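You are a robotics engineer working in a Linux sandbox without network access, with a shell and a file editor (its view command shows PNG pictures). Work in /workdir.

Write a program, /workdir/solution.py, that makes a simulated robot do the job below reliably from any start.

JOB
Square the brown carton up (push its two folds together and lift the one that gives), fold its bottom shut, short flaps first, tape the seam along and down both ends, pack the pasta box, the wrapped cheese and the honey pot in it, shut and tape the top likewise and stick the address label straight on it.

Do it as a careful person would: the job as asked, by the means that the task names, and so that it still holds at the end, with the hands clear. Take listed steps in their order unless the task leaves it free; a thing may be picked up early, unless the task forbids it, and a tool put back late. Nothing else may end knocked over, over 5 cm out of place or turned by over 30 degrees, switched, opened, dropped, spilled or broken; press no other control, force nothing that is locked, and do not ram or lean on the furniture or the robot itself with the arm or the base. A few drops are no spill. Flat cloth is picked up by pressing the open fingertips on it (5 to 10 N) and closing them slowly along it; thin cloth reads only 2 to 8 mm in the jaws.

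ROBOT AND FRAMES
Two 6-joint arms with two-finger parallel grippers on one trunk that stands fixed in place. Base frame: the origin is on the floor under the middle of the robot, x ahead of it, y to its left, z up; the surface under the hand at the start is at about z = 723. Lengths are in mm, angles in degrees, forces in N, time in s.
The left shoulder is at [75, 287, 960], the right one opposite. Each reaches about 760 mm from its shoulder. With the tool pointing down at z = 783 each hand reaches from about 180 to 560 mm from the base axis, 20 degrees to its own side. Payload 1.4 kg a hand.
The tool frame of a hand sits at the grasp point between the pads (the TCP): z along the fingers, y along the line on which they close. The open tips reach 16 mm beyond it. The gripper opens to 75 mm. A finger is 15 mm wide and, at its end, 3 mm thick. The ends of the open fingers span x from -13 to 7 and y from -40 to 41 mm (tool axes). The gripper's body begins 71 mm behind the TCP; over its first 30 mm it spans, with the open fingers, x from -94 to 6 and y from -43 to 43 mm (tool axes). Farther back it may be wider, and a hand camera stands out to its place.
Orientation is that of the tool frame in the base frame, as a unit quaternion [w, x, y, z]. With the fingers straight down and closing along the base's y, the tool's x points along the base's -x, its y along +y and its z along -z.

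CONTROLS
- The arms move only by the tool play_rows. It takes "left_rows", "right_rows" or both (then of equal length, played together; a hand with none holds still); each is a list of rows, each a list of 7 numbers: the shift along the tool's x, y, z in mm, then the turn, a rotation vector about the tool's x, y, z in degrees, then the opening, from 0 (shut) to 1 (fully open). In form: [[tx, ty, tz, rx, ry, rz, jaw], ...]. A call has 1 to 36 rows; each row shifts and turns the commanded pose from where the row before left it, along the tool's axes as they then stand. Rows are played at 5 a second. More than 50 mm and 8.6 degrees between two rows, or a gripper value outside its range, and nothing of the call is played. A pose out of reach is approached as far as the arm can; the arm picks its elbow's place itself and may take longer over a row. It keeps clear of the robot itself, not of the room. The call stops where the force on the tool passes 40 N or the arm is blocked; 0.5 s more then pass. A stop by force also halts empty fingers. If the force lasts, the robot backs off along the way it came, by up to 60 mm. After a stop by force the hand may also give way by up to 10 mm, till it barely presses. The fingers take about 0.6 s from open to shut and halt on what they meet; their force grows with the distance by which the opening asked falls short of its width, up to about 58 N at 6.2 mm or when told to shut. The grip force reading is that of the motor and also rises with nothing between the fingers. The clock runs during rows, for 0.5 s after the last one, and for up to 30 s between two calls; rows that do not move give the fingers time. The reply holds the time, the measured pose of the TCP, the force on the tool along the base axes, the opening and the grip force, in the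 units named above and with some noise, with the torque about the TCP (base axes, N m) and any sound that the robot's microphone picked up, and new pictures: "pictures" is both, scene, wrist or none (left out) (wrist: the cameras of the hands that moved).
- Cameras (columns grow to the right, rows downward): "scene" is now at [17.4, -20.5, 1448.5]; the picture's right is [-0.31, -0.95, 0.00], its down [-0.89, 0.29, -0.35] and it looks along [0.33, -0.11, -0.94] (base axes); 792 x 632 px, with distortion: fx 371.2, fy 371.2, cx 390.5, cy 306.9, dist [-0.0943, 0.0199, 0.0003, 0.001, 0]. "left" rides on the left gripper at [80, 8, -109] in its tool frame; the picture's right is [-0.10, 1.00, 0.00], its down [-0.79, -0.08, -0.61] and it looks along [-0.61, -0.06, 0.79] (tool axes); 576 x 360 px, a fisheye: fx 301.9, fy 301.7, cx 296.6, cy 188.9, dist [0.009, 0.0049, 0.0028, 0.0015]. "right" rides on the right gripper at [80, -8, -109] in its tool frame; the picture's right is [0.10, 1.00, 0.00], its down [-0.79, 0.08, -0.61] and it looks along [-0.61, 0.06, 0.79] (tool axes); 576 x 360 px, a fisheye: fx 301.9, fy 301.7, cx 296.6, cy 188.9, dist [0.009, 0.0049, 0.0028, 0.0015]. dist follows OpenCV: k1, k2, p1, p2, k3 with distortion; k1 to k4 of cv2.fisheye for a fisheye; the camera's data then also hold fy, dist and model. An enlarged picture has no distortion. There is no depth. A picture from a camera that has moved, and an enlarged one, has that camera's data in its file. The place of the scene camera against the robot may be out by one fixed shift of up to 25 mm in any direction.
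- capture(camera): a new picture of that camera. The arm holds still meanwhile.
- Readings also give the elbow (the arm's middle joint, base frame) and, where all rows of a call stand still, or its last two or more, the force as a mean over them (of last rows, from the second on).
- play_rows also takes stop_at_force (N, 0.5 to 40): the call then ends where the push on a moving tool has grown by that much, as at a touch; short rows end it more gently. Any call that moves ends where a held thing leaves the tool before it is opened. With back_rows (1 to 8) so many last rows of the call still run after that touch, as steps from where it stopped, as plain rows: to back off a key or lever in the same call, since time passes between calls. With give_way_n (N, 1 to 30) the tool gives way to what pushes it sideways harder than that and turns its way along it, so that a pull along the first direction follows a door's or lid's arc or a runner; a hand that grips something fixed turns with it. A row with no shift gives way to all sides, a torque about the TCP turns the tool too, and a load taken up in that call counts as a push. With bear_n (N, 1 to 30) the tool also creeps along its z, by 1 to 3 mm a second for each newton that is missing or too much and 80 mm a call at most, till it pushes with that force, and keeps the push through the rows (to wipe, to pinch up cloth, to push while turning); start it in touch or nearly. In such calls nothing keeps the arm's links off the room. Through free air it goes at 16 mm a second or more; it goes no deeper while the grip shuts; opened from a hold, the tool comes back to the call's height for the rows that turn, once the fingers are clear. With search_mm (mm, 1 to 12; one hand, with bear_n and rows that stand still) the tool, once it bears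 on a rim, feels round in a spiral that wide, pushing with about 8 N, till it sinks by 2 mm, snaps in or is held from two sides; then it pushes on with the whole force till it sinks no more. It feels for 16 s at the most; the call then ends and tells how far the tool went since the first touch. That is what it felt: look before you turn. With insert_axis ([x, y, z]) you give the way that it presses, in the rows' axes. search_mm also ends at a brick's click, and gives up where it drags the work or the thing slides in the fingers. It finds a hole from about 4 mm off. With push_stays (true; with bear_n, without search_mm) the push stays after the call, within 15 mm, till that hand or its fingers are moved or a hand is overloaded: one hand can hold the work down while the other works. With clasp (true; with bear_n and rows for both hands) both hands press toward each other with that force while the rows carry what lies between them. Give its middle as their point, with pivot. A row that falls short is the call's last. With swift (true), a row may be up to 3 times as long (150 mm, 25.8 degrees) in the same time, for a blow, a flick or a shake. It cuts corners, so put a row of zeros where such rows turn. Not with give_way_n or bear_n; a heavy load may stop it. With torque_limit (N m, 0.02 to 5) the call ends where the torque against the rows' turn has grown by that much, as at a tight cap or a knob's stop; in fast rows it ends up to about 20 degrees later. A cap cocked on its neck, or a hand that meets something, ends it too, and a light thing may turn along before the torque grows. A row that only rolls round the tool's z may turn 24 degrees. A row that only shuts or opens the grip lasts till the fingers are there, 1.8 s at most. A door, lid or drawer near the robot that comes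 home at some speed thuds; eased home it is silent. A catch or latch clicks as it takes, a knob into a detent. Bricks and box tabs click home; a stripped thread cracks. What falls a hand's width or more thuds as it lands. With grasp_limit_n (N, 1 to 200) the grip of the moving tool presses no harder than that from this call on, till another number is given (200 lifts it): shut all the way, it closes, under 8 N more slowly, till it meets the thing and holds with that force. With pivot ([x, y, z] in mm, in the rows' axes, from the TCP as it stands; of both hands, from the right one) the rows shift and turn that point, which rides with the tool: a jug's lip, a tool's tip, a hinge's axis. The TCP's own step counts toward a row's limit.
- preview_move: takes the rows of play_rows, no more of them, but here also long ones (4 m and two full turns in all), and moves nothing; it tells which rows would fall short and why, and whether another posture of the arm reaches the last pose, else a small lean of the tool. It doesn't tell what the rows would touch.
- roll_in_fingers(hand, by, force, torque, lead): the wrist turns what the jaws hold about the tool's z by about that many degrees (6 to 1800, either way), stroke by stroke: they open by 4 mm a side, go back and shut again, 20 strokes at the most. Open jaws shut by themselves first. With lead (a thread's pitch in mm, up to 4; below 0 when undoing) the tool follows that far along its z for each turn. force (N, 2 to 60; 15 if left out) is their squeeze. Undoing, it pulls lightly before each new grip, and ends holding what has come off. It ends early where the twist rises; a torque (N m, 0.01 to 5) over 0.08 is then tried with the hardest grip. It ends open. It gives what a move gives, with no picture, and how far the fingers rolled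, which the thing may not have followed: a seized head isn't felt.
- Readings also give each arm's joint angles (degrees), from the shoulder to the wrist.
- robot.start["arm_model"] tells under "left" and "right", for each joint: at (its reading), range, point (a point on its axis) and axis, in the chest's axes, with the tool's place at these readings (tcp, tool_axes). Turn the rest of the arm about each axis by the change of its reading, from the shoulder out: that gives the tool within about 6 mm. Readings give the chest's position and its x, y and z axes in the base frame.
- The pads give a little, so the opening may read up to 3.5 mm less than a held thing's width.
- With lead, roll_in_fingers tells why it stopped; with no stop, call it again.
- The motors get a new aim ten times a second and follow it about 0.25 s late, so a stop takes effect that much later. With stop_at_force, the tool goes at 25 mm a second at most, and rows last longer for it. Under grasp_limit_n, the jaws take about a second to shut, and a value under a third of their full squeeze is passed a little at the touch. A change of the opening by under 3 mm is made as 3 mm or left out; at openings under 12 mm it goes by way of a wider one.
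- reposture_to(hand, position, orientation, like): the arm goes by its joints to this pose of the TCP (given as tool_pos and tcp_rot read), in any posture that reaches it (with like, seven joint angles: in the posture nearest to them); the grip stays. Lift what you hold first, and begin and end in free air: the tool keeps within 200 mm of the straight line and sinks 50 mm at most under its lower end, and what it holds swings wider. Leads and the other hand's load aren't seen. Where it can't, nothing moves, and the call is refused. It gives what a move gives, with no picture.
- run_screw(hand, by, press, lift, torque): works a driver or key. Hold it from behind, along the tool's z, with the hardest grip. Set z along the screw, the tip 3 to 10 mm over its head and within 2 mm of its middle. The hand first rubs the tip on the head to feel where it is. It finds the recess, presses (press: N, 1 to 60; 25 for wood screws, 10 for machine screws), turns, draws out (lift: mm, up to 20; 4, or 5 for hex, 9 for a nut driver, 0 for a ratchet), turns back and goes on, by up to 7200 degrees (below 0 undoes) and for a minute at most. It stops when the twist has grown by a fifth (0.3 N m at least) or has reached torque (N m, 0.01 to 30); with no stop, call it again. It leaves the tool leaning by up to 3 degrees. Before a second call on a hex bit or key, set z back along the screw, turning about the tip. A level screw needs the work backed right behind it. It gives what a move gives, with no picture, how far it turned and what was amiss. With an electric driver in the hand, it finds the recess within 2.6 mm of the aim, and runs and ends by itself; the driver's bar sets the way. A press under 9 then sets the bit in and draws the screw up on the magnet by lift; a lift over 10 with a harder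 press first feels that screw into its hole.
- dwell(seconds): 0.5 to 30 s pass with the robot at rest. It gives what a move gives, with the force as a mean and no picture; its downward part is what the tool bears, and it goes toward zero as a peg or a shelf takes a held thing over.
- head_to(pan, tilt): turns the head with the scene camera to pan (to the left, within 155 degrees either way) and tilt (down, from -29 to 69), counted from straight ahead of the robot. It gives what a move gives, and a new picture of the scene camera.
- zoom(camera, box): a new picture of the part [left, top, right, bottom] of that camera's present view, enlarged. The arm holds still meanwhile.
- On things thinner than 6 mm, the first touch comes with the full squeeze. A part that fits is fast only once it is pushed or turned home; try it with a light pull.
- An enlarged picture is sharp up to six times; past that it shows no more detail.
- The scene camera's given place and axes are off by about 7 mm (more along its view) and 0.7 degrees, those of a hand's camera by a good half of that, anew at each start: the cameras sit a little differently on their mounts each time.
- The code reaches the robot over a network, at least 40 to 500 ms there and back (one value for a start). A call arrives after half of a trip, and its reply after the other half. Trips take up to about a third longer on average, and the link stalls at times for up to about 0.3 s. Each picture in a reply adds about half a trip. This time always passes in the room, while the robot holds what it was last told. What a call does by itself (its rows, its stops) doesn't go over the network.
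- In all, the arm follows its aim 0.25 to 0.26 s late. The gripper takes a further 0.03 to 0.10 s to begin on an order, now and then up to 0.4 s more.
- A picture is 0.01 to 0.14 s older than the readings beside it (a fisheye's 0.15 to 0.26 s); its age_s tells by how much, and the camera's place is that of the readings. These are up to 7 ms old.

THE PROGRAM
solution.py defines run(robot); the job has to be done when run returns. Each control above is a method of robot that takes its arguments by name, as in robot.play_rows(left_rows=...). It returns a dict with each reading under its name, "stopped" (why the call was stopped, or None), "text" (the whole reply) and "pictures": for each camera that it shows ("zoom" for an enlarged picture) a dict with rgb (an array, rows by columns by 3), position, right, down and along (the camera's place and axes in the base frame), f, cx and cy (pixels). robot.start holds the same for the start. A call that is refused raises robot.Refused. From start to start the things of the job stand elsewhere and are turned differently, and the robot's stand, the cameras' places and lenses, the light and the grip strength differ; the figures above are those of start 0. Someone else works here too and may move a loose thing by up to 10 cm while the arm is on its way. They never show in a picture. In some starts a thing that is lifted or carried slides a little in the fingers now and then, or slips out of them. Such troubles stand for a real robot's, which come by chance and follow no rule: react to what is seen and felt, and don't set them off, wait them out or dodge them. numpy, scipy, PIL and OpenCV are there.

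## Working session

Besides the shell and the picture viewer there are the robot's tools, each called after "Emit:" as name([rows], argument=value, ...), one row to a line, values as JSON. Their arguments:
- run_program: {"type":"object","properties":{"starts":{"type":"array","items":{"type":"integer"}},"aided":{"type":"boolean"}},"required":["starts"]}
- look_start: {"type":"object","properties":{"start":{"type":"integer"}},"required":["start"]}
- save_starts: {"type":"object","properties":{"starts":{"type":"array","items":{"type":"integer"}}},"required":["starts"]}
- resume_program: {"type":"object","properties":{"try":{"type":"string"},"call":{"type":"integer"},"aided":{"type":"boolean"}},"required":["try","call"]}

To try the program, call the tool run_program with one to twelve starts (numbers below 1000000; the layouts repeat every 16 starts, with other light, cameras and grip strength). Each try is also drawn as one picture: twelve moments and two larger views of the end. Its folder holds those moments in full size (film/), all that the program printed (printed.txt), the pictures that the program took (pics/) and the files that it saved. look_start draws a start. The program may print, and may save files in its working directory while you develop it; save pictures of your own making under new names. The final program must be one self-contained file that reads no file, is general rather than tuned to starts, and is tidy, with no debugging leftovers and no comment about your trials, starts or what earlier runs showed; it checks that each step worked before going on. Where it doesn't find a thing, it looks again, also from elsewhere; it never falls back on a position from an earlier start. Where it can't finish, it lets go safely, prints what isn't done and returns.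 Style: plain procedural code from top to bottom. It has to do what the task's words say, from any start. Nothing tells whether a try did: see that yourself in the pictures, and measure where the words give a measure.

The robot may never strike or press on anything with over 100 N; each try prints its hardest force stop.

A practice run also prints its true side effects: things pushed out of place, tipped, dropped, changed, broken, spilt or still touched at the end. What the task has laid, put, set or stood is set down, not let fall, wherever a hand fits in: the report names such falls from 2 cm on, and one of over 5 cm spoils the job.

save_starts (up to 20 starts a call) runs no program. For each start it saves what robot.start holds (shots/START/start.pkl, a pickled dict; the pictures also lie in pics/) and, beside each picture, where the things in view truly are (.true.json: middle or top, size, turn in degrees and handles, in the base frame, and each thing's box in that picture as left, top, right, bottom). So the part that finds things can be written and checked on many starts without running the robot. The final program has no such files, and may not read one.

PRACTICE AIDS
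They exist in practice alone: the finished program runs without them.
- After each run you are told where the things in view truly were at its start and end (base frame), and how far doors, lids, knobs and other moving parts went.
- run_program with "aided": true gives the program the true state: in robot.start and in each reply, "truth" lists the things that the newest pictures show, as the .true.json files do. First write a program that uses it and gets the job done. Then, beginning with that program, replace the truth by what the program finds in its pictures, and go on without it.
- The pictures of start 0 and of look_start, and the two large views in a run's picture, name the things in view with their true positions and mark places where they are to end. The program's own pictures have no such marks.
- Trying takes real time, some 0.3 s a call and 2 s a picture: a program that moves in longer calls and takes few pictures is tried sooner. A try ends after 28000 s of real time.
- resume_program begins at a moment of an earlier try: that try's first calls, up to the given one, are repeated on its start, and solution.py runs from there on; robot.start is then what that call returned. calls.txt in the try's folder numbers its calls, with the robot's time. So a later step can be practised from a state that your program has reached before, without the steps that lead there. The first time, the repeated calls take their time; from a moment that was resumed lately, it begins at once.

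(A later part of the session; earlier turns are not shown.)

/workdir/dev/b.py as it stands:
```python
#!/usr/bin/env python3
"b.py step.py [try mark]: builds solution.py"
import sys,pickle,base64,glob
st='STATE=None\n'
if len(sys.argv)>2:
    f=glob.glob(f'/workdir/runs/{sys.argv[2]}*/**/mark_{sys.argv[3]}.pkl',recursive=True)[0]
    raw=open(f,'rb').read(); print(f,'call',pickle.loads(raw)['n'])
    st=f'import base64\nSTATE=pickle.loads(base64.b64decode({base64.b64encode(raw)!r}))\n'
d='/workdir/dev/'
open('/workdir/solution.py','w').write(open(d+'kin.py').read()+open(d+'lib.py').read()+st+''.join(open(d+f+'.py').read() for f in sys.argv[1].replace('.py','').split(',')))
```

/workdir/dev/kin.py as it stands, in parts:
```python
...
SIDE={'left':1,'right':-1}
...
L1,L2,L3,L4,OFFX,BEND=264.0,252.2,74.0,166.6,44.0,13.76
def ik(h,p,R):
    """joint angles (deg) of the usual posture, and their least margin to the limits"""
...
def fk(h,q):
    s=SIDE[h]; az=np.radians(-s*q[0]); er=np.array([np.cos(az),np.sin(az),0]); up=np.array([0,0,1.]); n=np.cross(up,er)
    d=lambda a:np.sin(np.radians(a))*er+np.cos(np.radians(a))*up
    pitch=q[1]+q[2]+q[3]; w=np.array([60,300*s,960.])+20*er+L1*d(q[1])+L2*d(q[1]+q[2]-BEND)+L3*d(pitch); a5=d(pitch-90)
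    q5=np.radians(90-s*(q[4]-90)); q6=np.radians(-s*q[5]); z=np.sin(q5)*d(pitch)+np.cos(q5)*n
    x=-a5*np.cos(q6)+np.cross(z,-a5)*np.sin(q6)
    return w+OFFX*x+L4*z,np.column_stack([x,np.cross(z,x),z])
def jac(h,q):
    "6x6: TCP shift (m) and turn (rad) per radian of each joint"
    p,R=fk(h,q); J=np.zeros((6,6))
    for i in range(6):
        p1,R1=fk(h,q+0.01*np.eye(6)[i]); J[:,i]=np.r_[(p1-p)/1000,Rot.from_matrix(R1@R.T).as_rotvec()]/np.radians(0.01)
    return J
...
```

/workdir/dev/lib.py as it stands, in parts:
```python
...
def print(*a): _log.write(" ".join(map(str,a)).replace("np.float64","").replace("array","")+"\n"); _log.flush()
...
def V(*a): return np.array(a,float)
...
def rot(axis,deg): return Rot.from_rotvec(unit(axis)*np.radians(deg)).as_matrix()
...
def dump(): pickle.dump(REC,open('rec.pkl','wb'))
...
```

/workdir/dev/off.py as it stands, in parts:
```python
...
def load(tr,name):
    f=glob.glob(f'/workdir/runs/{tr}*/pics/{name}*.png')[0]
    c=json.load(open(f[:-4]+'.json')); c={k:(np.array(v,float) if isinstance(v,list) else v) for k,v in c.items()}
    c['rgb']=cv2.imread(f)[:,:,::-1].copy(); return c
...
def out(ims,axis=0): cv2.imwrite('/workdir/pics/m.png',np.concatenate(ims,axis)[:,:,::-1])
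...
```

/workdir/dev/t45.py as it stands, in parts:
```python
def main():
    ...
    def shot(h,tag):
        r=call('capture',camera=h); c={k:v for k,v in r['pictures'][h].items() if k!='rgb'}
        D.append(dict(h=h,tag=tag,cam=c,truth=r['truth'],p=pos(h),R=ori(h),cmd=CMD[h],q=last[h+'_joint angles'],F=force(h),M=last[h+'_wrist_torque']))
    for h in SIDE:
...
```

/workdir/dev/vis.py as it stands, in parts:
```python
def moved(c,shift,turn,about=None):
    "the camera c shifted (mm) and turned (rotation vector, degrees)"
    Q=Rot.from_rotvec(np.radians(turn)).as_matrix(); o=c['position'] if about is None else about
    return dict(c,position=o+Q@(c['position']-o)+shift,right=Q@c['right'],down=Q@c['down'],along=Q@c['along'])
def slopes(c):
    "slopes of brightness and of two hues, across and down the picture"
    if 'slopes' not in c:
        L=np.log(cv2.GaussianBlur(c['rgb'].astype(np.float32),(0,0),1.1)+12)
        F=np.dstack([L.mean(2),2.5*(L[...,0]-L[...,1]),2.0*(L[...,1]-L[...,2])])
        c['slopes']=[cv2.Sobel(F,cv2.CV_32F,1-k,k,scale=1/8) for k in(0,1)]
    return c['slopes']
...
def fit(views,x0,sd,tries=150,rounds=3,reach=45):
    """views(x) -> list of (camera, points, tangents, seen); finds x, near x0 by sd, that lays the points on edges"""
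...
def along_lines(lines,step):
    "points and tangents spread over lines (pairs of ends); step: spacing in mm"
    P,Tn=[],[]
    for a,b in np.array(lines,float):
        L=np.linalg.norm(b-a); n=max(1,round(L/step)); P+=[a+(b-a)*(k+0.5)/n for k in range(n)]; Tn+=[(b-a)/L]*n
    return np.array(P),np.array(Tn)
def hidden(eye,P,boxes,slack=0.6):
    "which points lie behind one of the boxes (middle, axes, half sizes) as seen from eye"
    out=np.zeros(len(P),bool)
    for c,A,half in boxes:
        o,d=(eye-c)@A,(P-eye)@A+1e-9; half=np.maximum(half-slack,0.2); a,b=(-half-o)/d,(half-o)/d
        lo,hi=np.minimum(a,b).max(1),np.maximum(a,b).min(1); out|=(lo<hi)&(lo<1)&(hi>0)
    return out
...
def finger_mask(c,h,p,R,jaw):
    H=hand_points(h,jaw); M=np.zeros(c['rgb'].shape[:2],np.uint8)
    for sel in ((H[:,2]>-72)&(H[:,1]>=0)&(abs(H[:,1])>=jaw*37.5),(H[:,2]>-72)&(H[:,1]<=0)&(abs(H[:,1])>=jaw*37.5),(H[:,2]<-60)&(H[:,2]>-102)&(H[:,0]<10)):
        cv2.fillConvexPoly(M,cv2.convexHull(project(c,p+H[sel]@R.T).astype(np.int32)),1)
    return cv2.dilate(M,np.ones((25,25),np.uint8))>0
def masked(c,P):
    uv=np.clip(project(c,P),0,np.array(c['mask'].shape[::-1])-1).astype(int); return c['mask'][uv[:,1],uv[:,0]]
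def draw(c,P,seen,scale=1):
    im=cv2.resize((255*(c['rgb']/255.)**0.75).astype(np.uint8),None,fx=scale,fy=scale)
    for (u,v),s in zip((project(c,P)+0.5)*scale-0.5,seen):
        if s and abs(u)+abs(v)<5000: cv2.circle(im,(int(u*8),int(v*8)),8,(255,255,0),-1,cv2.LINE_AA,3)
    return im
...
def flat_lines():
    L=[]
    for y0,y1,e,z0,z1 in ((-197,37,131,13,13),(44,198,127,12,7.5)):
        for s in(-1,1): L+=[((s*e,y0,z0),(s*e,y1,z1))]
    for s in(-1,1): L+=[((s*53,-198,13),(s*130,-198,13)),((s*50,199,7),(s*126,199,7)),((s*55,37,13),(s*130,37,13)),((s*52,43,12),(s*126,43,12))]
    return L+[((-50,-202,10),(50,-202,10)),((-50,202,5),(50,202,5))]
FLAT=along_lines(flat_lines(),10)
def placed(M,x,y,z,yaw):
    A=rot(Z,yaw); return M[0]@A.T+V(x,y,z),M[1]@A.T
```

View /workdir/pics/m.png

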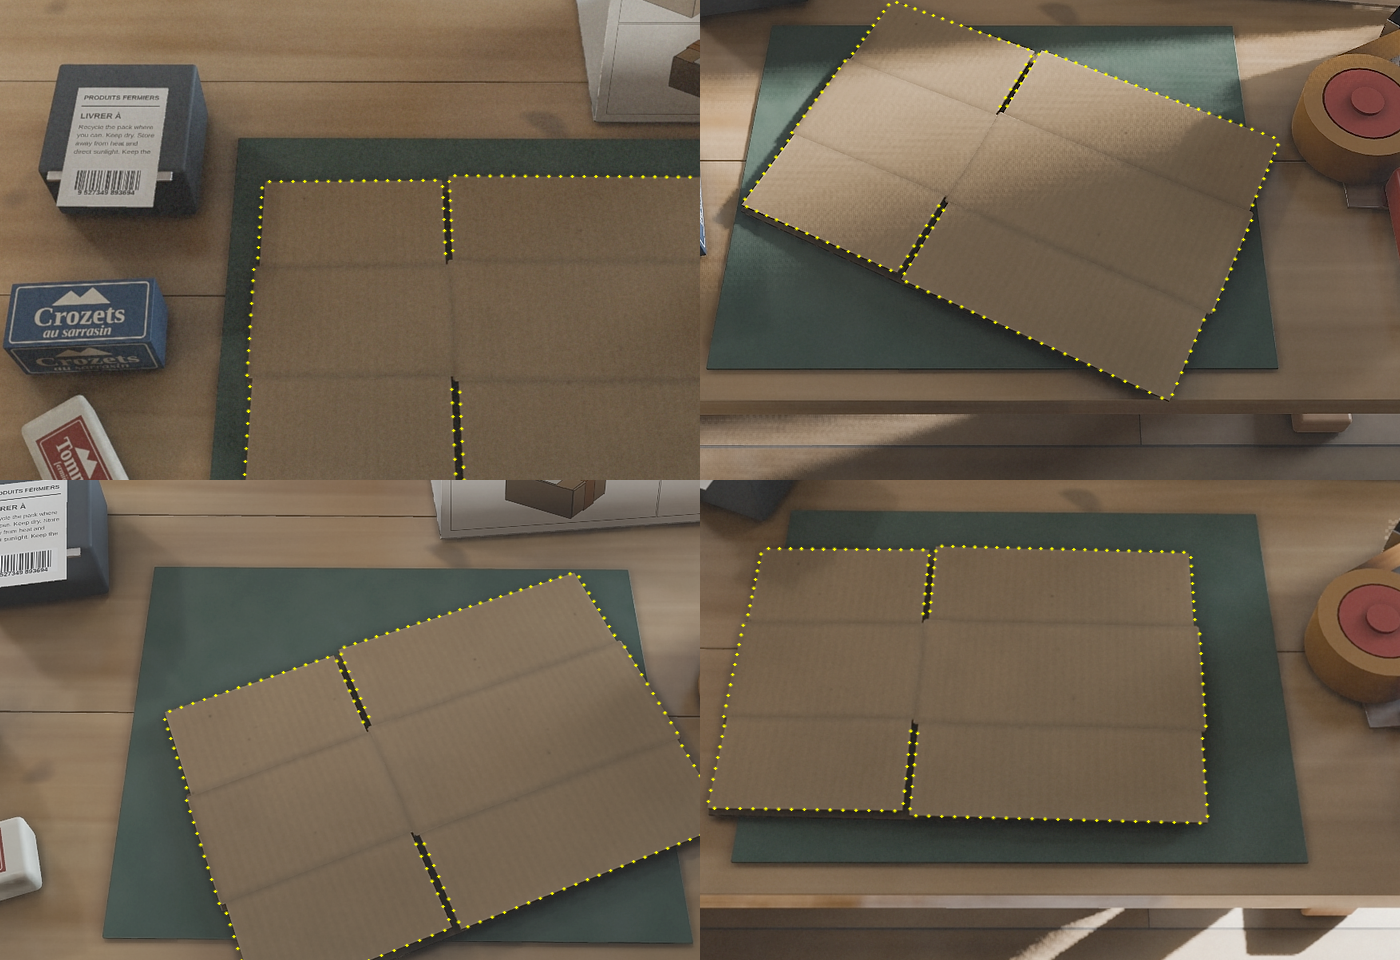

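```bash
cd /workdir/dev; cat >> vis.py <<'E'
def rectangle(a,b,z=0): return [((-a,-b,z),(-a,b,z)),((a,-b,z),(a,b,z)),((-a,-b,z),(a,-b,z)),((-a,b,z),(a,b,z))]
E
cat >> off.py <<'E'
def tflat2(TR):
    g=lambda k:V(*TR[k]['pivot']); yaw=np.degrees(np.arctan2(*(g('back top flap')+g('back bottom flap')-g('left top flap')-g('left bottom flap'))[1::-1]))+90
    C=((g('back top flap')+g('back bottom flap'))/2+V(*TR['back wall']['centre']))/2+rot(Z,yaw)@Y*80; D=((g('left top flap')+g('left bottom flap'))/2+V(*TR['left wall']['centre']))/2-rot(Z,yaw)@Y*120
    return (C+D)/2,yaw
MATS={0:(354,-115),1:(430,-70),2:(490,40),3:(520,80),4:(425,-55),5:(410,-40),6:(400,-40),7:(425,-20),8:(500,30),9:(490,90),10:(475,25),11:(425,95),12:(525,-10),13:(460,-15),14:(420,-15),15:(410,20)}
E
cat > s21.py <<'E'
exec(open('/workdir/dev/off.py').read()); exec(open('vis.py').read())
R=[]; MAT={}; UM=along_lines(rectangle(165,235),12)
for st in range(16):
    tr=f'06{4+st//8}_start{st}'; TR=pickle.load(open(f'/workdir/runs/{tr}/D.pkl','rb'))['truth']; c=load(tr,'004_zoom'); C,yaw=tflat2(TR); slopes(c)
    def views(x,vis): return [(moved(c,V(x[0],x[1],0),V(0,0,x[2])),*placed((FLAT[0]*V(1+x[3]/131,1+x[4]/200,1),FLAT[1]),C[0],C[1],723,yaw),np.ones(len(FLAT[0]),bool))]
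    x,q,n=fit(views,np.zeros(5),[20,20,.7,3,3],tries=300,reach=70); k=moved(c,V(x[0],x[1],0),V(0,0,x[2])); slopes(k)
    def views(y,vis):
        P,Tn=placed((UM[0]*V(y[3]/165,y[4]/235,1),UM[1]),y[0],y[1],723,y[2]); return [(k,P,Tn,~hidden(k['position'],P,[(V(C[0],C[1],729),rot(Z,yaw),V(137,208,8))]))]
    y,q2,n=fit(views,[MATS[st][0]+x[0],MATS[st][1]+x[1],0,165,235],[12,12,1,5,5],tries=400,reach=70); MAT[st]=y
    print(st,x,round(q,2),'mat',y,round(q2,2),n); R.append(np.r_[x[3:],y[2:]])
print(np.median(R,0),np.std(R,0)); pickle.dump(MAT,open('mat.pkl','wb'))
E
python3 s21.py
```

```text
0 [6.3 4.8 0.6 2.1 0.2] 0.88 mat [ 360.8 -122.7    0.1  174.2  232.8] 0.91 98
1 [-20.7  11.4  -0.4   1.7   0.3] 0.84 mat [409.6 -65.5   0.1 175.3 225.5] 0.95 98
2 [24.2 -9.5 -0.1  1.2  0.7] 0.9 mat [509.2  35.1  -0.1 175.  226. ] 0.95 104
3 [-10.9   5.8  -0.4   3.3   2. ] 0.91 mat [509.8  85.   -0.1 177.  227.6] 0.96 115
4 [-19.6 -12.2   0.1   2.5   0.4] 0.9 mat [409.6 -64.8   0.2 176.3 226. ] 0.98 97
5 [-3.2 18.7  0.7  0.  -2.5] 0.88 mat [409.  -15.4   0.2 173.2 222.3] 0.99 102
6 [20.6 24.   0.2  2.7  2.9] 0.81 mat [422.3 -16.2   0.2 163.2 228.4] 0.76 80
7 [-9.9  0.6  0.5  4.6  4.3] 0.83 mat [422.4 -13.2   0.3 167.3 229.9] 0.93 81
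8 [ 8.1 11.3 -0.1  2.1  0. ] 0.91 mat [509.1  34.8   0.  175.4 225. ] 0.95 134
9 [19.4 -9.2  0.2 -1.7 -3. ] 0.91 mat [508.4  84.8   0.1 171.2 221.8] 0.94 109
10 [-16.7 -37.7   0.1   3.2   1.8] 0.81 mat [459.  -13.7  -0.1 176.6 227.4] 0.85 112
11 [-14.9 -15.1   0.7   4.3   4.6] 0.88 mat [408.3  85.3   0.2 178.8 230.5] 0.97 99
12 [-21.2  -7.5  -0.2   3.4   1.2] 0.9 mat [519.4 -15.5  -0.  168.7 226.5] 0.92 98
13 [-20.4  -9.1   0.6   2.6   0.5] 0.91 mat [459.5 -14.6   0.  176.2 225.7] 0.95 134
14 [-10.9   7.9  -0.1   2.7   0.9] 0.93 mat [409.3 -14.8   0.1 176.4 226.1] 0.98 134
15 [-4.6 15.5  0.1  0.5 -1.6] 0.93 mat [409.2  35.2   0.1 173.6 223.2] 0.98 119
[  2.6   0.6   0.1 175.1 226. ] [1.5 2.  0.1 4.  2.8]
```

```bash
cd /workdir/dev; sed -i 's/((-197,37,131,13,13),(44,198,127,12,7.5))/((-197,37,133.3,13,13),(44,198,129.3,12,7.5))/' vis.py
cat >> off.py <<'E'
MATS={0:(360,-115),1:(410,-65),2:(510,35),3:(510,85),4:(410,-65),5:(410,-15),6:(410,-15),7:(410,-15),8:(510,35),9:(510,85),10:(460,-15),11:(410,85),12:(510,-15),13:(460,-15),14:(410,-15),15:(410,35)}
def cam(f):
    c=json.load(open(f[:-4]+'.json')); c={k:(np.array(v,float) if isinstance(v,list) else v) for k,v in c.items()}
    c['rgb']=cv2.imread(f)[:,:,::-1].copy(); return c
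E
cat > s22.py <<'E'
exec(open('/workdir/dev/off.py').read()); exec(open('vis.py').read())
UM=along_lines(rectangle(175,225),10); OUT={}; ims=[]
for st in (2,8,9,10,12):
    D=pickle.load(open(f'/workdir/runs/071_start{st}/D.pkl','rb')); TR=pickle.load(open(f'/workdir/runs/06{4+st//8}_start{st}/D.pkl','rb'))['truth']; C,yaw=tflat2(TR)
    fs=[f for f in sorted(glob.glob(f'/workdir/runs/071_start{st}/pics/*t.png')) if '000_' not in f]; assert len(fs)==len(D)
    A=placed(FLAT,C[0],C[1],723,yaw); B=placed(UM,*MATS[st],723,0); P,Tn=np.vstack([A[0],B[0]]),np.vstack([A[1],B[1]])
    for f,d in zip(fs,D):
        c=cam(f); slopes(c); h=d['h']; tp=d['p']+d['R']@V(0,0,16); jaw=1 if len(OUT.get((st,h),[]))<26 else 0; c['mask']=finger_mask(c,h,d['p'],d['R'],jaw)
        def views(x,vis):
            k=moved(c,x[:3],x[3:],tp); seen=None
            if vis: seen=~masked(k,P); seen[len(A[0]):]&=~hidden(k['position'],B[0],[(V(C[0],C[1],729),rot(Z,yaw),V(137,208,8))]); seen&=(k['position'][2]-725)/np.linalg.norm(P-k['position'],axis=1)>0.3
            return [(k,P,Tn,seen)]
        x,q,n=fit(views,np.zeros(6),[8,8,6,2.5,2.5,2.5],tries=300,reach=45,rounds=4)
        d.update(x=x,qual=q,n=n,cov=fit.cov,f=f); d.pop('truth'); OUT.setdefault((st,h),[]).append(d)
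        if st==2 and len(ims)<6: k,_,_,s=views(x,1)[0]; ims.append(draw(k,P,s,0.8))
pickle.dump(OUT,open('cal.pkl','wb'))
out([np.concatenate(ims[:3],1),np.concatenate(ims[3:],1)])
for k,L in OUT.items():
    G=[d for d in L if d['tag']=='free' and d['qual']>0.6 and d['n']>80]
    print(k,len(G),'q %.2f'%np.median([d['qual'] for d in G]),'fit sd',np.median([np.sqrt(np.diag(d['cov'])) for d in G],0),'mean',np.mean([d['x'] for d in G],0),'sd',np.std([d['x'] for d in G],0))
E
python3 s22.py
```

```text
(2, 'left') 26 q 0.85 fit sd [0.5 0.7 0.7 0.1 0.1 0.1] mean [ 1.3  4.4 -1.2  0.7 -1.7 -1.8] sd [3.1 3.8 2.5 0.9 0.7 0.9]
(2, 'right') 27 q 0.86 fit sd [0.8 0.7 1.  0.2 0.2 0.1] mean [-6.8 -3.1  1.8 -0.4  0.4 -2.8] sd [4.  4.1 2.  0.9 1.2 1. ]
(8, 'left') 28 q 0.91 fit sd [0.5 0.7 0.8 0.1 0.2 0.1] mean [-3.4  2.1  4.2 -2.5 -1.   0.9] sd [6.3 6.2 2.5 1.5 1.5 2.2]
(8, 'right') 26 q 0.90 fit sd [0.8 0.7 0.9 0.2 0.2 0.1] mean [-2.   1.4  2.7 -1.6 -4.3  4.2] sd [4.1 4.7 4.  1.6 1.4 1.8]
(9, 'left') 28 q 0.81 fit sd [0.6 0.7 0.8 0.1 0.2 0.1] mean [-4.1  3.9  3.5  0.1  1.5  2.5] sd [3.5 3.1 2.2 0.9 0.8 0.8]
(9, 'right') 24 q 0.82 fit sd [0.9 0.6 1.2 0.2 0.2 0.1] mean [ 2.7 -5.4 -7.2 -1.9  0.1  2.3] sd [3.9 4.3 3.9 1.  1.1 1. ]
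(10, 'left') 27 q 0.92 fit sd [0.6 0.5 0.7 0.1 0.2 0.1] mean [-2.1 -1.2  3.  -0.7 -3.1  1.4] sd [4.4 5.4 2.9 1.7 0.9 1.6]
(10, 'right') 26 q 0.87 fit sd [0.7 0.7 0.8 0.2 0.2 0.1] mean [ 1.6  3.  -4.8  0.8  1.6  1.3] sd [4.5 7.3 4.5 1.7 1.5 2. ]
(12, 'left') 27 q 0.92 fit sd [0.6 0.5 0.7 0.1 0.2 0.1] mean [-0.6  0.1 -4.   1.8 -1.8 -1. ] sd [3.6 4.1 2.3 1.3 1.2 1.8]
(12, 'right') 25 q 0.91 fit sd [0.8 0.7 0.8 0.2 0.2 0.1] mean [-2.6 -2.7 -2.7 -3.1 -1.8  3.7] sd [4.3 5.2 4.  1.7 1.7 2.3]
```

View /workdir/pics/m.png

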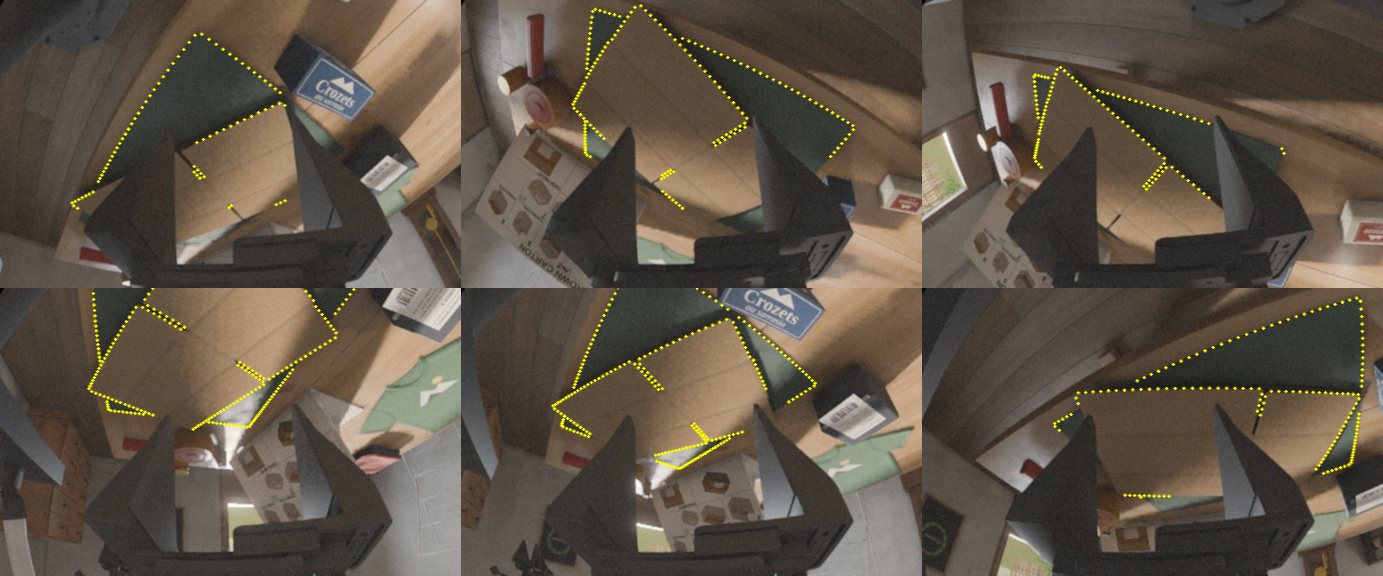

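```bash
cd /workdir/dev; cat > s23.py <<'E'
exec(open('/workdir/dev/off.py').read())
np.set_printoptions(precision=2)
OUT=pickle.load(open('cal.pkl','rb'))
def skew(v): return np.array([[0,-v[2],v[1]],[v[2],0,-v[0]],[-v[1],v[0],0]])
def twist(Rf,o,tp):
    "6x6: shift(mm)/turn(deg) in frame Rf at o -> tip shift, turn"
    return np.block([[Rf,-skew(tp-o)@Rf*np.pi/180],[np.zeros((3,3)),Rf]])
def frames(h,q):
    s=SIDE[h]; az=np.radians(-s*q[0]); er=np.array([np.cos(az),np.sin(az),0]); n=np.cross(Z,er); d=lambda a:np.sin(np.radians(a))*er+np.cos(np.radians(a))*Z
    o0=V(60,300*s,960); sh=o0+20*er; el=sh+L1*d(q[1]); j4=el+L2*d(q[1]+q[2]-BEND); pi=q[1]+q[2]+q[3]; w=j4+L3*d(pi); p,R=fk(h,q); a5=d(pi-90)
    F=lambda a:np.column_stack([d(a+90),n,d(a)])
    return [(np.eye(3),o0),(F(0),sh),(F(q[1]),el),(F(q[1]+q[2]),j4),(F(pi),w),(np.column_stack([a5,np.cross(R[:,2],a5),R[:,2]]),w)]
def design(d,parts):
    h=d['h']; q=np.delete(d['q'],2); tp=d['p']+d['R']@V(0,0,16); J=jac(h,q); J=np.vstack([J[:3]*1000*np.pi/180-skew(tp-d['p'])@J[3:]*np.pi/180,J[3:]]); A=[];sd=[]
    dq=ik(h,*d['cmd'])[0]-ik(h,d['p'],d['R'])[0]; d['dq']=dq
    for p in parts:
        if p=='q': A.append(J); sd+=[3]*6
        if p=='cam': A.append(twist(d['R'],d['p']+d['R']@V(80,8*SIDE[h],-109),tp)); sd+=[3]*3+[.4]*3
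        if p=='tool': A.append(twist(d['R'],d['p'],tp)); sd+=[8]*3+[2]*3
        if p=='base': A.append(twist(np.eye(3),V(60,300*SIDE[h],960),tp)); sd+=[5]*3+[1]*3
        if p=='dq': A.append(J*np.sign(dq)); sd+=[.5]*6
        if p=='gain': A.append(J*(q-V(30,40,70,50,90,0))/90); sd+=[2]*6
        if p=='links':
            for Rf,o in frames(h,q)[1:]: A.append(twist(Rf,o,tp)); sd+=[1.5]*3+[.5]*3
        if p=='grav':
            Fr=frames(h,q); com=d['p']+d['R']@V(-35,0,-110); tq=(np.cross(J[3:].T,com-tp)*np.pi/180+J[:3].T)[:,2]*180/np.pi/1000; d['tq']=tq; A.append(J*tq/V(1,.4,.4,.1,.1,.03)); sd+=[1]*6
    return np.hstack(A),np.array(sd)
def solve(G,parts):
    A=[];b=[]
    for d in G:
        a,sd=design(d,parts); W=np.linalg.inv(np.linalg.cholesky(d['cov']*2+np.diag([.5,.5,.5,.1,.1,.1])**2)); A.append(W@a); b.append(W@d['x'])
    A=np.vstack(A+[np.diag(1/sd)]); b=np.concatenate(b+[sd*0]); return np.linalg.lstsq(A,b,rcond=None)[0]
if __name__=='__main__':
  for parts in (('q','cam'),('q','tool'),('q','base','cam'),('q','cam','grav'),('q','cam','dq'),('q','cam','gain'),('q','tool','base','links'),('q','tool','base','links','grav'),('q','tool','base','links','grav','gain','dq')):
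    E=[]
    for k,L in OUT.items():
        G=[d for d in L if d['tag']=='free' and d['qual']>0.6 and d['n']>80]
        for i in range(3):
            x=solve([d for j,d in enumerate(G) if j%3!=i],parts); E+=[d['x']-design(d,parts)[0]@x for d in G[i::3]]
    print(parts,'cv rms',np.sqrt(np.mean(np.square(E),0)),'mad',1.48*np.median(np.abs(E),0))
E
python3 s23.py
```

```text
('q', 'cam') cv rms [4.1  5.04 3.29 1.22 1.38 1.66] mad [4.33 4.53 3.12 1.02 1.14 1.52]
('q', 'tool') cv rms [4.13 5.07 3.33 1.22 1.39 1.66] mad [4.39 4.63 3.14 1.03 1.14 1.52]
('q', 'base', 'cam') cv rms [4.35 4.88 3.26 1.25 1.31 1.73] mad [4.38 4.56 2.97 1.07 1.07 1.59]
('q', 'cam', 'grav') cv rms [4.03 4.71 2.88 1.08 1.19 1.66] mad [4.59 4.04 2.69 0.91 1.05 1.52]
('q', 'cam', 'dq') cv rms [4.26 4.08 2.64 0.99 1.21 1.03] mad [3.71 3.45 2.61 0.77 0.98 0.92]
('q', 'cam', 'gain') cv rms [3.84 4.23 2.56 1.14 1.24 1.44] mad [4.13 3.99 2.5  1.01 1.1  1.35]
('q', 'tool', 'base', 'links') cv rms [4.73 5.57 3.79 1.35 1.32 1.86] mad [4.61 4.24 3.95 1.21 1.07 1.7 ]
('q', 'tool', 'base', 'links', 'grav') cv rms [4.44 4.84 3.03 1.3  1.18 1.69] mad [4.44 4.38 3.08 1.17 1.05 1.53]
('q', 'tool', 'base', 'links', 'grav', 'gain', 'dq') cv rms [4.14 4.32 2.86 1.18 1.09 1.2 ] mad [3.93 4.02 2.54 0.97 0.91 1.06]
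```

```bash
cd /workdir/dev; cat > s24.py <<'E'
__name__='x'; exec(open('/workdir/dev/s23.py').read())
from PIL import Image,ImageDraw
keys=[(8,'left'),(8,'right'),(10,'right'),(12,'left'),(2,'left')]
im=Image.new('RGB',(1500,200*len(keys)),'white'); dr=ImageDraw.Draw(im)
for r,k in enumerate(keys):
    G=[d for d in OUT[k] if d['qual']>0.6 and d['n']>60]; x=solve([d for d in G if d['tag']=='free'],('q','cam','dq','grav'))
    E=np.array([np.linalg.solve(design(d,('q',))[0],d['x']-design(d,('cam',))[0]@x[6:12]) for d in G]); design(G[0],('grav',)); [design(d,('grav',)) for d in G]
    print(k,'off',x[:6],'dq',x[12:18],'grav',x[18:],'sd',E.std(0),'|dq|',np.median(np.abs([d['dq'] for d in G if d['tag']=='free']),0))
    for j in range(6):
        xs=np.array([d['tq'][j] if j else d['dq'][0]/10 for d in G]); sc=np.abs(xs).max()*1.1; x0,y0=250*j+125,200*r+100
        dr.rectangle([x0-120,y0-98,x0+120,y0+98],outline='gray'); dr.line([x0,y0-98,x0,y0+98],fill='lightgray'); dr.text((x0-115,y0-95),f'{k} j{j+1} sc{sc:.2f}',fill='black')
        for g in range(-4,5): dr.line([x0-3,y0+g*22,x0+3,y0+g*22],fill='gray')
        for d,a,e in zip(G,xs,E[:,j]-np.median(E[:,j])):
            u,v=x0+a/sc*115,y0-e*22; col='green' if d['tag']!='free' else 'red' if d['dq'][j]>0 else 'blue'; dr.ellipse([u-2.5,v-2.5,u+2.5,v+2.5],fill=col)
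im.save('/workdir/pics/m.png')
E
python3 s24.py
```

```text
(8, 'left') off [-0.35 -1.73  5.19 -3.47 -1.86  0.92] dq [-0.01 -0.06  0.04 -0.64 -0.84 -1.73] grav [ 0.   -1.21  5.06 -3.83 -0.7  -6.69] sd [0.47 1.05 1.51 1.75 1.15 2.34] |dq| [0.17 0.28 0.32 0.85 0.69 1.7 ]
(8, 'right') off [ 1.32 -0.72  1.56 -1.82  1.88 -3.89] dq [ 0.   -0.1  -0.22 -0.89 -0.9  -1.01] grav [ 0.   -0.48  2.52 -1.57 -1.84 -2.44] sd [0.61 2.5  4.28 3.04 1.22 1.86] |dq| [0.17 0.29 0.33 1.35 1.39 1.14]
(10, 'right') off [-1.22 -0.03 -0.38  2.32 -2.68 -1.97] dq [ 0.11 -0.76  0.17 -0.64 -1.02 -1.68] grav [-0.   -0.06  1.45 -3.18  0.33 -3.34] sd [0.69 1.27 2.48 2.34 1.45 2.1 ] |dq| [0.69 1.09 0.83 1.12 1.15 1.32]
(12, 'left') off [ 1.03  0.8   2.47 -1.38  2.19 -0.67] dq [-0.08  0.14  0.02 -0.71 -0.74 -1.47] grav [ 0.    0.57  3.89 -3.07  0.49 -5.71] sd [0.37 0.9  1.38 1.83 1.07 2.01] |dq| [0.17 0.32 0.28 1.12 0.86 1.68]
(2, 'left') off [ 0.19  0.38  1.11 -0.74  0.42 -2.19] dq [ 0.06  0.07  0.06 -0.43 -0.33 -0.64] grav [ 0.    0.37  1.07 -1.33  0.22 -3.46] sd [0.31 0.58 0.57 0.77 0.46 1.05] |dq| [0.09 0.3  0.22 0.98 0.72 1.76]
```

View /workdir/pics/m.png

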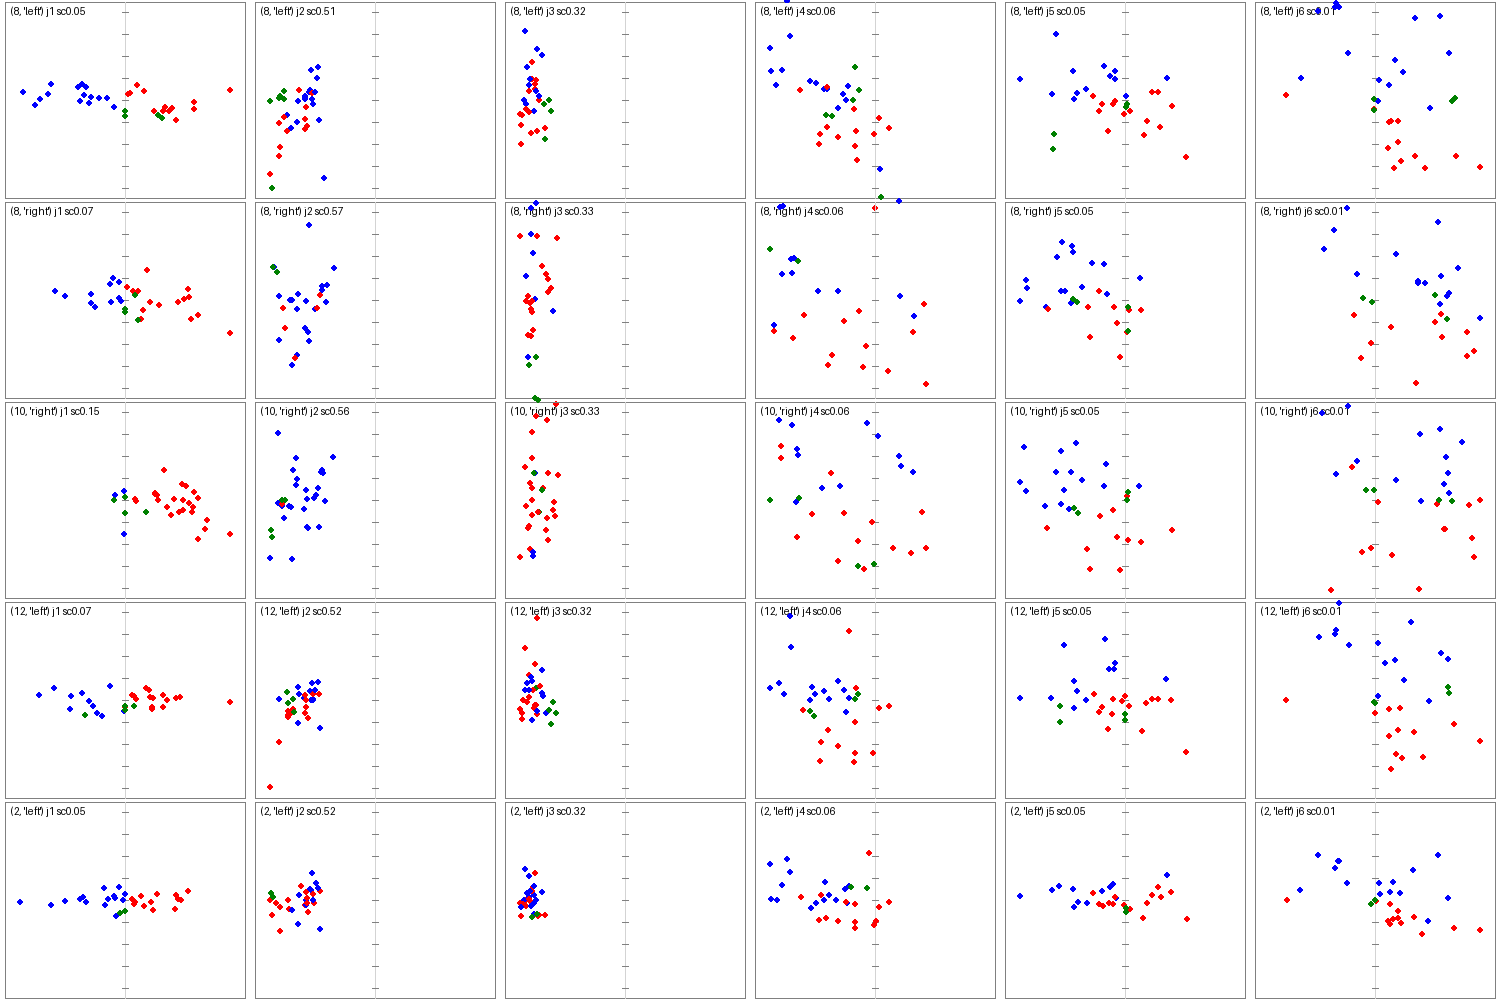

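```bash
cd /workdir/dev; sed -i "s/        r=call('capture',camera=h); c=/        q0=last[h+'_joint angles']; call('dwell',seconds=1.2); r=call('capture',camera=h); c=/; s/dict(h=h,tag=tag,cam=c,truth=r\['truth'\],/dict(h=h,tag=tag,cam=c,truth=0,q0=q0,/" t45.py; python3 b.py fold,cl,gunlib,pk,t45
```

```text
(no output)
```

Emit:
run_program(starts=[2,8,10,12], aided=true)

```text
start 2: the program ran to its end; ended at 314 s after 207 calls; force stops 0; side effects: none; picture: runs/072_start2/film.png
truly, at the start (base frame, mm): pasta box middle [483.0, 317.0, 750.0], turned 14.0 degrees; brown carton inside top [503.0, 112.0, 806.0], turned -116.0 degrees; wrapped cheese middle [380.0, 429.0, 740.0], turned -72.0 degrees; honey pot middle [539.0, -402.0, 751.0], turned 1.0 degrees; address label middle [729.0, 291.0, 795.0], turned -79.0 degrees; brown carton right bottom flap middle [378.0, -50.0, 728.0], turned to -0.0 degrees (shut 90.0, open 0.0); brown carton back bottom flap middle [392.0, -12.0, 734.0], turned to 0.0 degrees (shut 90.0, open 0.0); brown carton left bottom flap middle [482.0, 166.0, 731.0], turned to 0.0 degrees (shut 90.0, open 0.0); brown carton back wall middle [474.0, -52.0, 734.0], turned to 178.0 degrees (shut 90.0, open 0.0); brown carton front bottom flap middle [461.0, 132.0, 725.0], turned to 0.0 degrees (shut 90.0, open 0.0); brown carton left wall middle [561.0, 128.0, 731.0], turned to 2.0 degrees (shut 90.0, open 0.0); brown carton back top flap middle [556.0, -91.0, 734.0], turned to 0.0 degrees (shut 90.0, open 0.0); red tape gun middle [519.0, -293.0, 749.0], turned -1.0 degrees; brown carton left top flap middle [639.0, 90.0, 731.0], turned to 0.0 degrees (shut 90.0, open 0.0); brown carton front top flap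 middle [626.0, 53.0, 725.0], turned to 0.0 degrees (shut 90.0, open 0.0)
truly, at the end (base frame, mm): brown carton middle [543.0, 92.0, 725.0], turned -116.0 degrees; pasta box middle [483.0, 317.0, 750.0], turned 14.0 degrees; brown carton inside top [503.0, 112.0, 806.0], turned -116.0 degrees; honey pot middle [539.0, -402.0, 751.0], turned 1.0 degrees; address label middle [729.0, 291.0, 795.0], turned -79.0 degrees; red tape gun middle [519.0, -293.0, 749.0], turned -1.0 degrees
truly, parts that move: brown carton right bottom flap turns from 90 (shut) to 0 (open) degrees: -0 at the start, -0 to -0 on the way, -0 at the end; brown carton back bottom flap turns from 90 (shut) to 0 (open) degrees: 0 at the start, 0 to 0 on the way, 0 at the end; brown carton left bottom flap turns from 90 (shut) to 0 (open) degrees: 0 at the start, 0 to 0.3 on the way, 0.3 at the end; brown carton back wall turns from 90 (shut) to 0 (open) degrees: 178 at the start, 178 to 178 on the way, 178 at the end; brown carton front bottom flap turns from 90 (shut) to 0 (open) degrees: 0 at the start, 0 to 0 on the way, 0 at the end; brown carton left wall turns from 90 (shut) to 0 (open) degrees: 2 at the start, 2 to 2 on the way, 2 at the end; brown carton back top flap turns from 90 (shut) to 0 (open) degrees: 0 at the start, 0 to 0 on the way, 0 at the end; brown carton left top flap turns from 90 (shut) to 0 (open) degrees: 0 at the start, 0 to 0 on the way, 0 at the end

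start 8: the program ran to its end; ended at 282 s after 207 calls; force stops 0; side effects: none; picture: runs/072_start8/film.png
truly, at the start (base frame, mm): pasta box middle [392.0, 477.0, 750.0], turned -6.0 degrees; brown carton inside top [460.0, 115.0, 806.0], turned -90.0 degrees; wrapped cheese middle [414.0, 325.0, 740.0], turned -175.0 degrees; honey pot middle [376.0, -453.0, 751.0], turned 50.0 degrees; address label middle [630.0, 350.0, 795.0], turned -90.0 degrees; brown carton left bottom flap middle [418.0, 155.0, 731.0], turned to 0.0 degrees (shut 90.0, open 0.0); brown carton back bottom flap middle [414.0, -45.0, 734.0], turned to 0.0 degrees (shut 90.0, open 0.0); brown carton front bottom flap middle [414.0, 115.0, 725.0], turned to 0.0 degrees (shut 90.0, open 0.0); brown carton left wall middle [505.0, 155.0, 731.0], turned to 2.0 degrees (shut 90.0, open 0.0); brown carton back wall middle [505.0, -45.0, 734.0], turned to 178.0 degrees (shut 90.0, open 0.0); brown carton left top flap middle [592.0, 155.0, 731.0], turned to 0.0 degrees (shut 90.0, open 0.0); brown carton front top flap middle [596.0, 115.0, 725.0], turned to 0.0 degrees (shut 90.0, open 0.0); label feeder middle [656.0, 350.0, 757.0], turned -90.0 degrees; brown carton back top flap middle [596.0, -45.0, 734.0], turned to 0.0 degrees (shut 90.0, open 0.0); red tape gun middle [509.0, -270.0, 749.0], turned 0.0 degrees
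truly, at the end (base frame, mm): brown carton middle [505.0, 115.0, 725.0], turned -90.0 degrees; brown carton inside top [460.0, 115.0, 807.0], turned -90.0 degrees; wrapped cheese middle [414.0, 325.0, 740.0], turned -175.0 degrees; honey pot middle [376.0, -453.0, 751.0], turned 50.0 degrees; address label middle [630.0, 350.0, 795.0], turned -90.0 degrees; red tape gun middle [509.0, -270.0, 749.0], turned 0.0 degrees; label feeder middle [656.0, 350.0, 757.0], turned -90.0 degrees
truly, parts that move: brown carton left bottom flap turns from 90 (shut) to 0 (open) degrees: 0 at the start, 0 to 0 on the way, 0 at the end; brown carton back bottom flap turns from 90 (shut) to 0 (open) degrees: 0 at the start, 0 to 0.5 on the way, 0.5 at the end; brown carton front bottom flap turns from 90 (shut) to 0 (open) degrees: 0 at the start, 0 to 0 on the way, 0 at the end; brown carton left wall turns from 90 (shut) to 0 (open) degrees: 2 at the start, 2 to 2 on the way, 2 at the end; brown carton back wall turns from 90 (shut) to 0 (open) degrees: 178 at the start, 178 to 178 on the way, 178 at the end; brown carton left top flap turns from 90 (shut) to 0 (open) degrees: 0 at the start, 0 to 0 on the way, 0 at the end; brown carton front top flap turns from 90 (shut) to 0 (open) degrees: 0 at the start, 0 to 0 on the way, -0 at the end; brown carton back top flap turns from 90 (shut) to 0 (open) degrees: 0 at the start, 0 to 0 on the way, 0 at the end

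start 10: the program ran to its end; ended at 282 s after 207 calls; force stops 0; side effects: none; picture: runs/072_start10/film.png
truly, at the start (base frame, mm): pasta box middle [517.0, 396.0, 750.0], turned 133.0 degrees; brown carton inside top [407.0, 114.0, 806.0], turned -91.0 degrees; wrapped cheese middle [321.0, 364.0, 740.0], turned 144.0 degrees; honey pot middle [398.0, -456.0, 751.0], turned 46.0 degrees; address label middle [665.0, 279.0, 795.0], turned -112.0 degrees; brown carton back bottom flap middle [356.0, -45.0, 734.0], turned to 0.0 degrees (shut 90.0, open 0.0); brown carton front bottom flap middle [360.0, 115.0, 725.0], turned to 0.0 degrees (shut 90.0, open 0.0); brown carton back wall middle [448.0, -47.0, 734.0], turned to 178.0 degrees (shut 90.0, open 0.0); brown carton left bottom flap middle [365.0, 155.0, 731.0], turned to 0.0 degrees (shut 90.0, open 0.0); brown carton left wall middle [452.0, 153.0, 731.0], turned to 2.0 degrees (shut 90.0, open 0.0); brown carton back top flap middle [539.0, -50.0, 734.0], turned to 0.0 degrees (shut 90.0, open 0.0); brown carton front top flap middle [543.0, 110.0, 725.0], turned to 0.0 degrees (shut 90.0, open 0.0); brown carton left top flap middle [540.0, 150.0, 731.0], turned to 0.0 degrees (shut 90.0, open 0.0); red tape gun middle [443.0, -330.0, 749.0], turned 4.0 degrees
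truly, at the end (base frame, mm): brown carton middle [451.0, 112.0, 725.0], turned -91.0 degrees; pasta box middle [517.0, 396.0, 750.0], turned 133.0 degrees; brown carton inside top [406.0, 113.0, 806.0], turned -91.0 degrees; honey pot middle [398.0, -456.0, 751.0], turned 46.0 degrees; address label middle [665.0, 279.0, 795.0], turned -112.0 degrees; red tape gun middle [443.0, -330.0, 749.0], turned 4.0 degrees
truly, parts that move: brown carton back bottom flap turns from 90 (shut) to 0 (open) degrees: 0 at the start, 0 to 0 on the way, 0 at the end; brown carton front bottom flap turns from 90 (shut) to 0 (open) degrees: 0 at the start, 0 to 0 on the way, 0 at the end; brown carton back wall turns from 90 (shut) to 0 (open) degrees: 178 at the start, 178 to 178 on the way, 178 at the end; brown carton left bottom flap turns from 90 (shut) to 0 (open) degrees: 0 at the start, 0 to 0 on the way, 0 at the end; brown carton left wall turns from 90 (shut) to 0 (open) degrees: 2 at the start, 2 to 2 on the way, 2 at the end; brown carton back top flap turns from 90 (shut) to 0 (open) degrees: 0 at the start, 0 to 0 on the way, 0 at the end; brown carton front top flap turns from 90 (shut) to 0 (open) degrees: 0 at the start, 0 to 0 on the way, -0 at the end; brown carton left top flap turns from 90 (shut) to 0 (open) degrees: 0 at the start, 0 to 0 on the way, 0 at the end

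start 12: the program ran to its end; ended at 289 s after 207 calls; force stops 0; side effects: none; picture: runs/072_start12/film.png
truly, at the start (base frame, mm): brown carton middle [450.0, 67.0, 725.0], turned -87.0 degrees; pasta box middle [507.0, 426.0, 750.0], turned 89.0 degrees; brown carton inside top [406.0, 65.0, 806.0], turned -87.0 degrees; wrapped cheese middle [390.0, 324.0, 740.0], turned -136.0 degrees; honey pot middle [480.0, -476.0, 751.0], turned -87.0 degrees; address label middle [664.0, 313.0, 795.0], turned -95.0 degrees; brown carton left bottom flap middle [361.0, 102.0, 731.0], turned to 0.0 degrees (shut 90.0, open 0.0); brown carton left wall middle [448.0, 107.0, 731.0], turned to 2.0 degrees (shut 90.0, open 0.0); brown carton front bottom flap middle [359.0, 62.0, 725.0], turned to 0.0 degrees (shut 90.0, open 0.0); brown carton back bottom flap middle [368.0, -97.0, 734.0], turned to 0.0 degrees (shut 90.0, open 0.0); brown carton left top flap middle [535.0, 112.0, 731.0], turned to 0.0 degrees (shut 90.0, open 0.0); brown carton back wall middle [459.0, -92.0, 734.0], turned to 178.0 degrees (shut 90.0, open 0.0); brown carton front top flap middle [541.0, 72.0, 725.0], turned to 0.0 degrees (shut 90.0, open 0.0); brown carton back top flap middle [550.0, -88.0, 734.0], turned to 0.0 degrees (shut 90.0, open 0.0); label feeder middle [689.0, 310.0, 757.0], turned -95.0 degrees; red tape gun middle [489.0, -322.0, 749.0], turned 0.0 degrees
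truly, at the end (base frame, mm): brown carton middle [449.0, 66.0, 725.0], turned -87.0 degrees; brown carton inside top [404.0, 64.0, 806.0], turned -87.0 degrees; honey pot middle [480.0, -476.0, 751.0], turned -87.0 degrees; address label middle [664.0, 313.0, 795.0], turned -95.0 degrees; red tape gun middle [489.0, -322.0, 749.0], turned 0.0 degrees
truly, parts that move: brown carton left bottom flap turns from 90 (shut) to 0 (open) degrees: 0 at the start, 0 to 0 on the way, 0 at the end; brown carton left wall turns from 90 (shut) to 0 (open) degrees: 2 at the start, 2 to 2 on the way, 2 at the end; brown carton front bottom flap turns from 90 (shut) to 0 (open) degrees: 0 at the start, 0 to 0 on the way, 0 at the end; brown carton back bottom flap turns from 90 (shut) to 0 (open) degrees: 0 at the start, 0 to 0 on the way, 0 at the end; brown carton left top flap turns from 90 (shut) to 0 (open) degrees: 0 at the start, 0 to 0 on the way, 0 at the end; brown carton back wall turns from 90 (shut) to 0 (open) degrees: 178 at the start, 178 to 178 on the way, 178 at the end; brown carton front top flap turns from 90 (shut) to 0 (open) degrees: 0 at the start, 0 to 0 on the way, 0 at the end; brown carton back top flap turns from 90 (shut) to 0 (open) degrees: 0 at the start, 0 to 0 on the way, 0 at the end
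```

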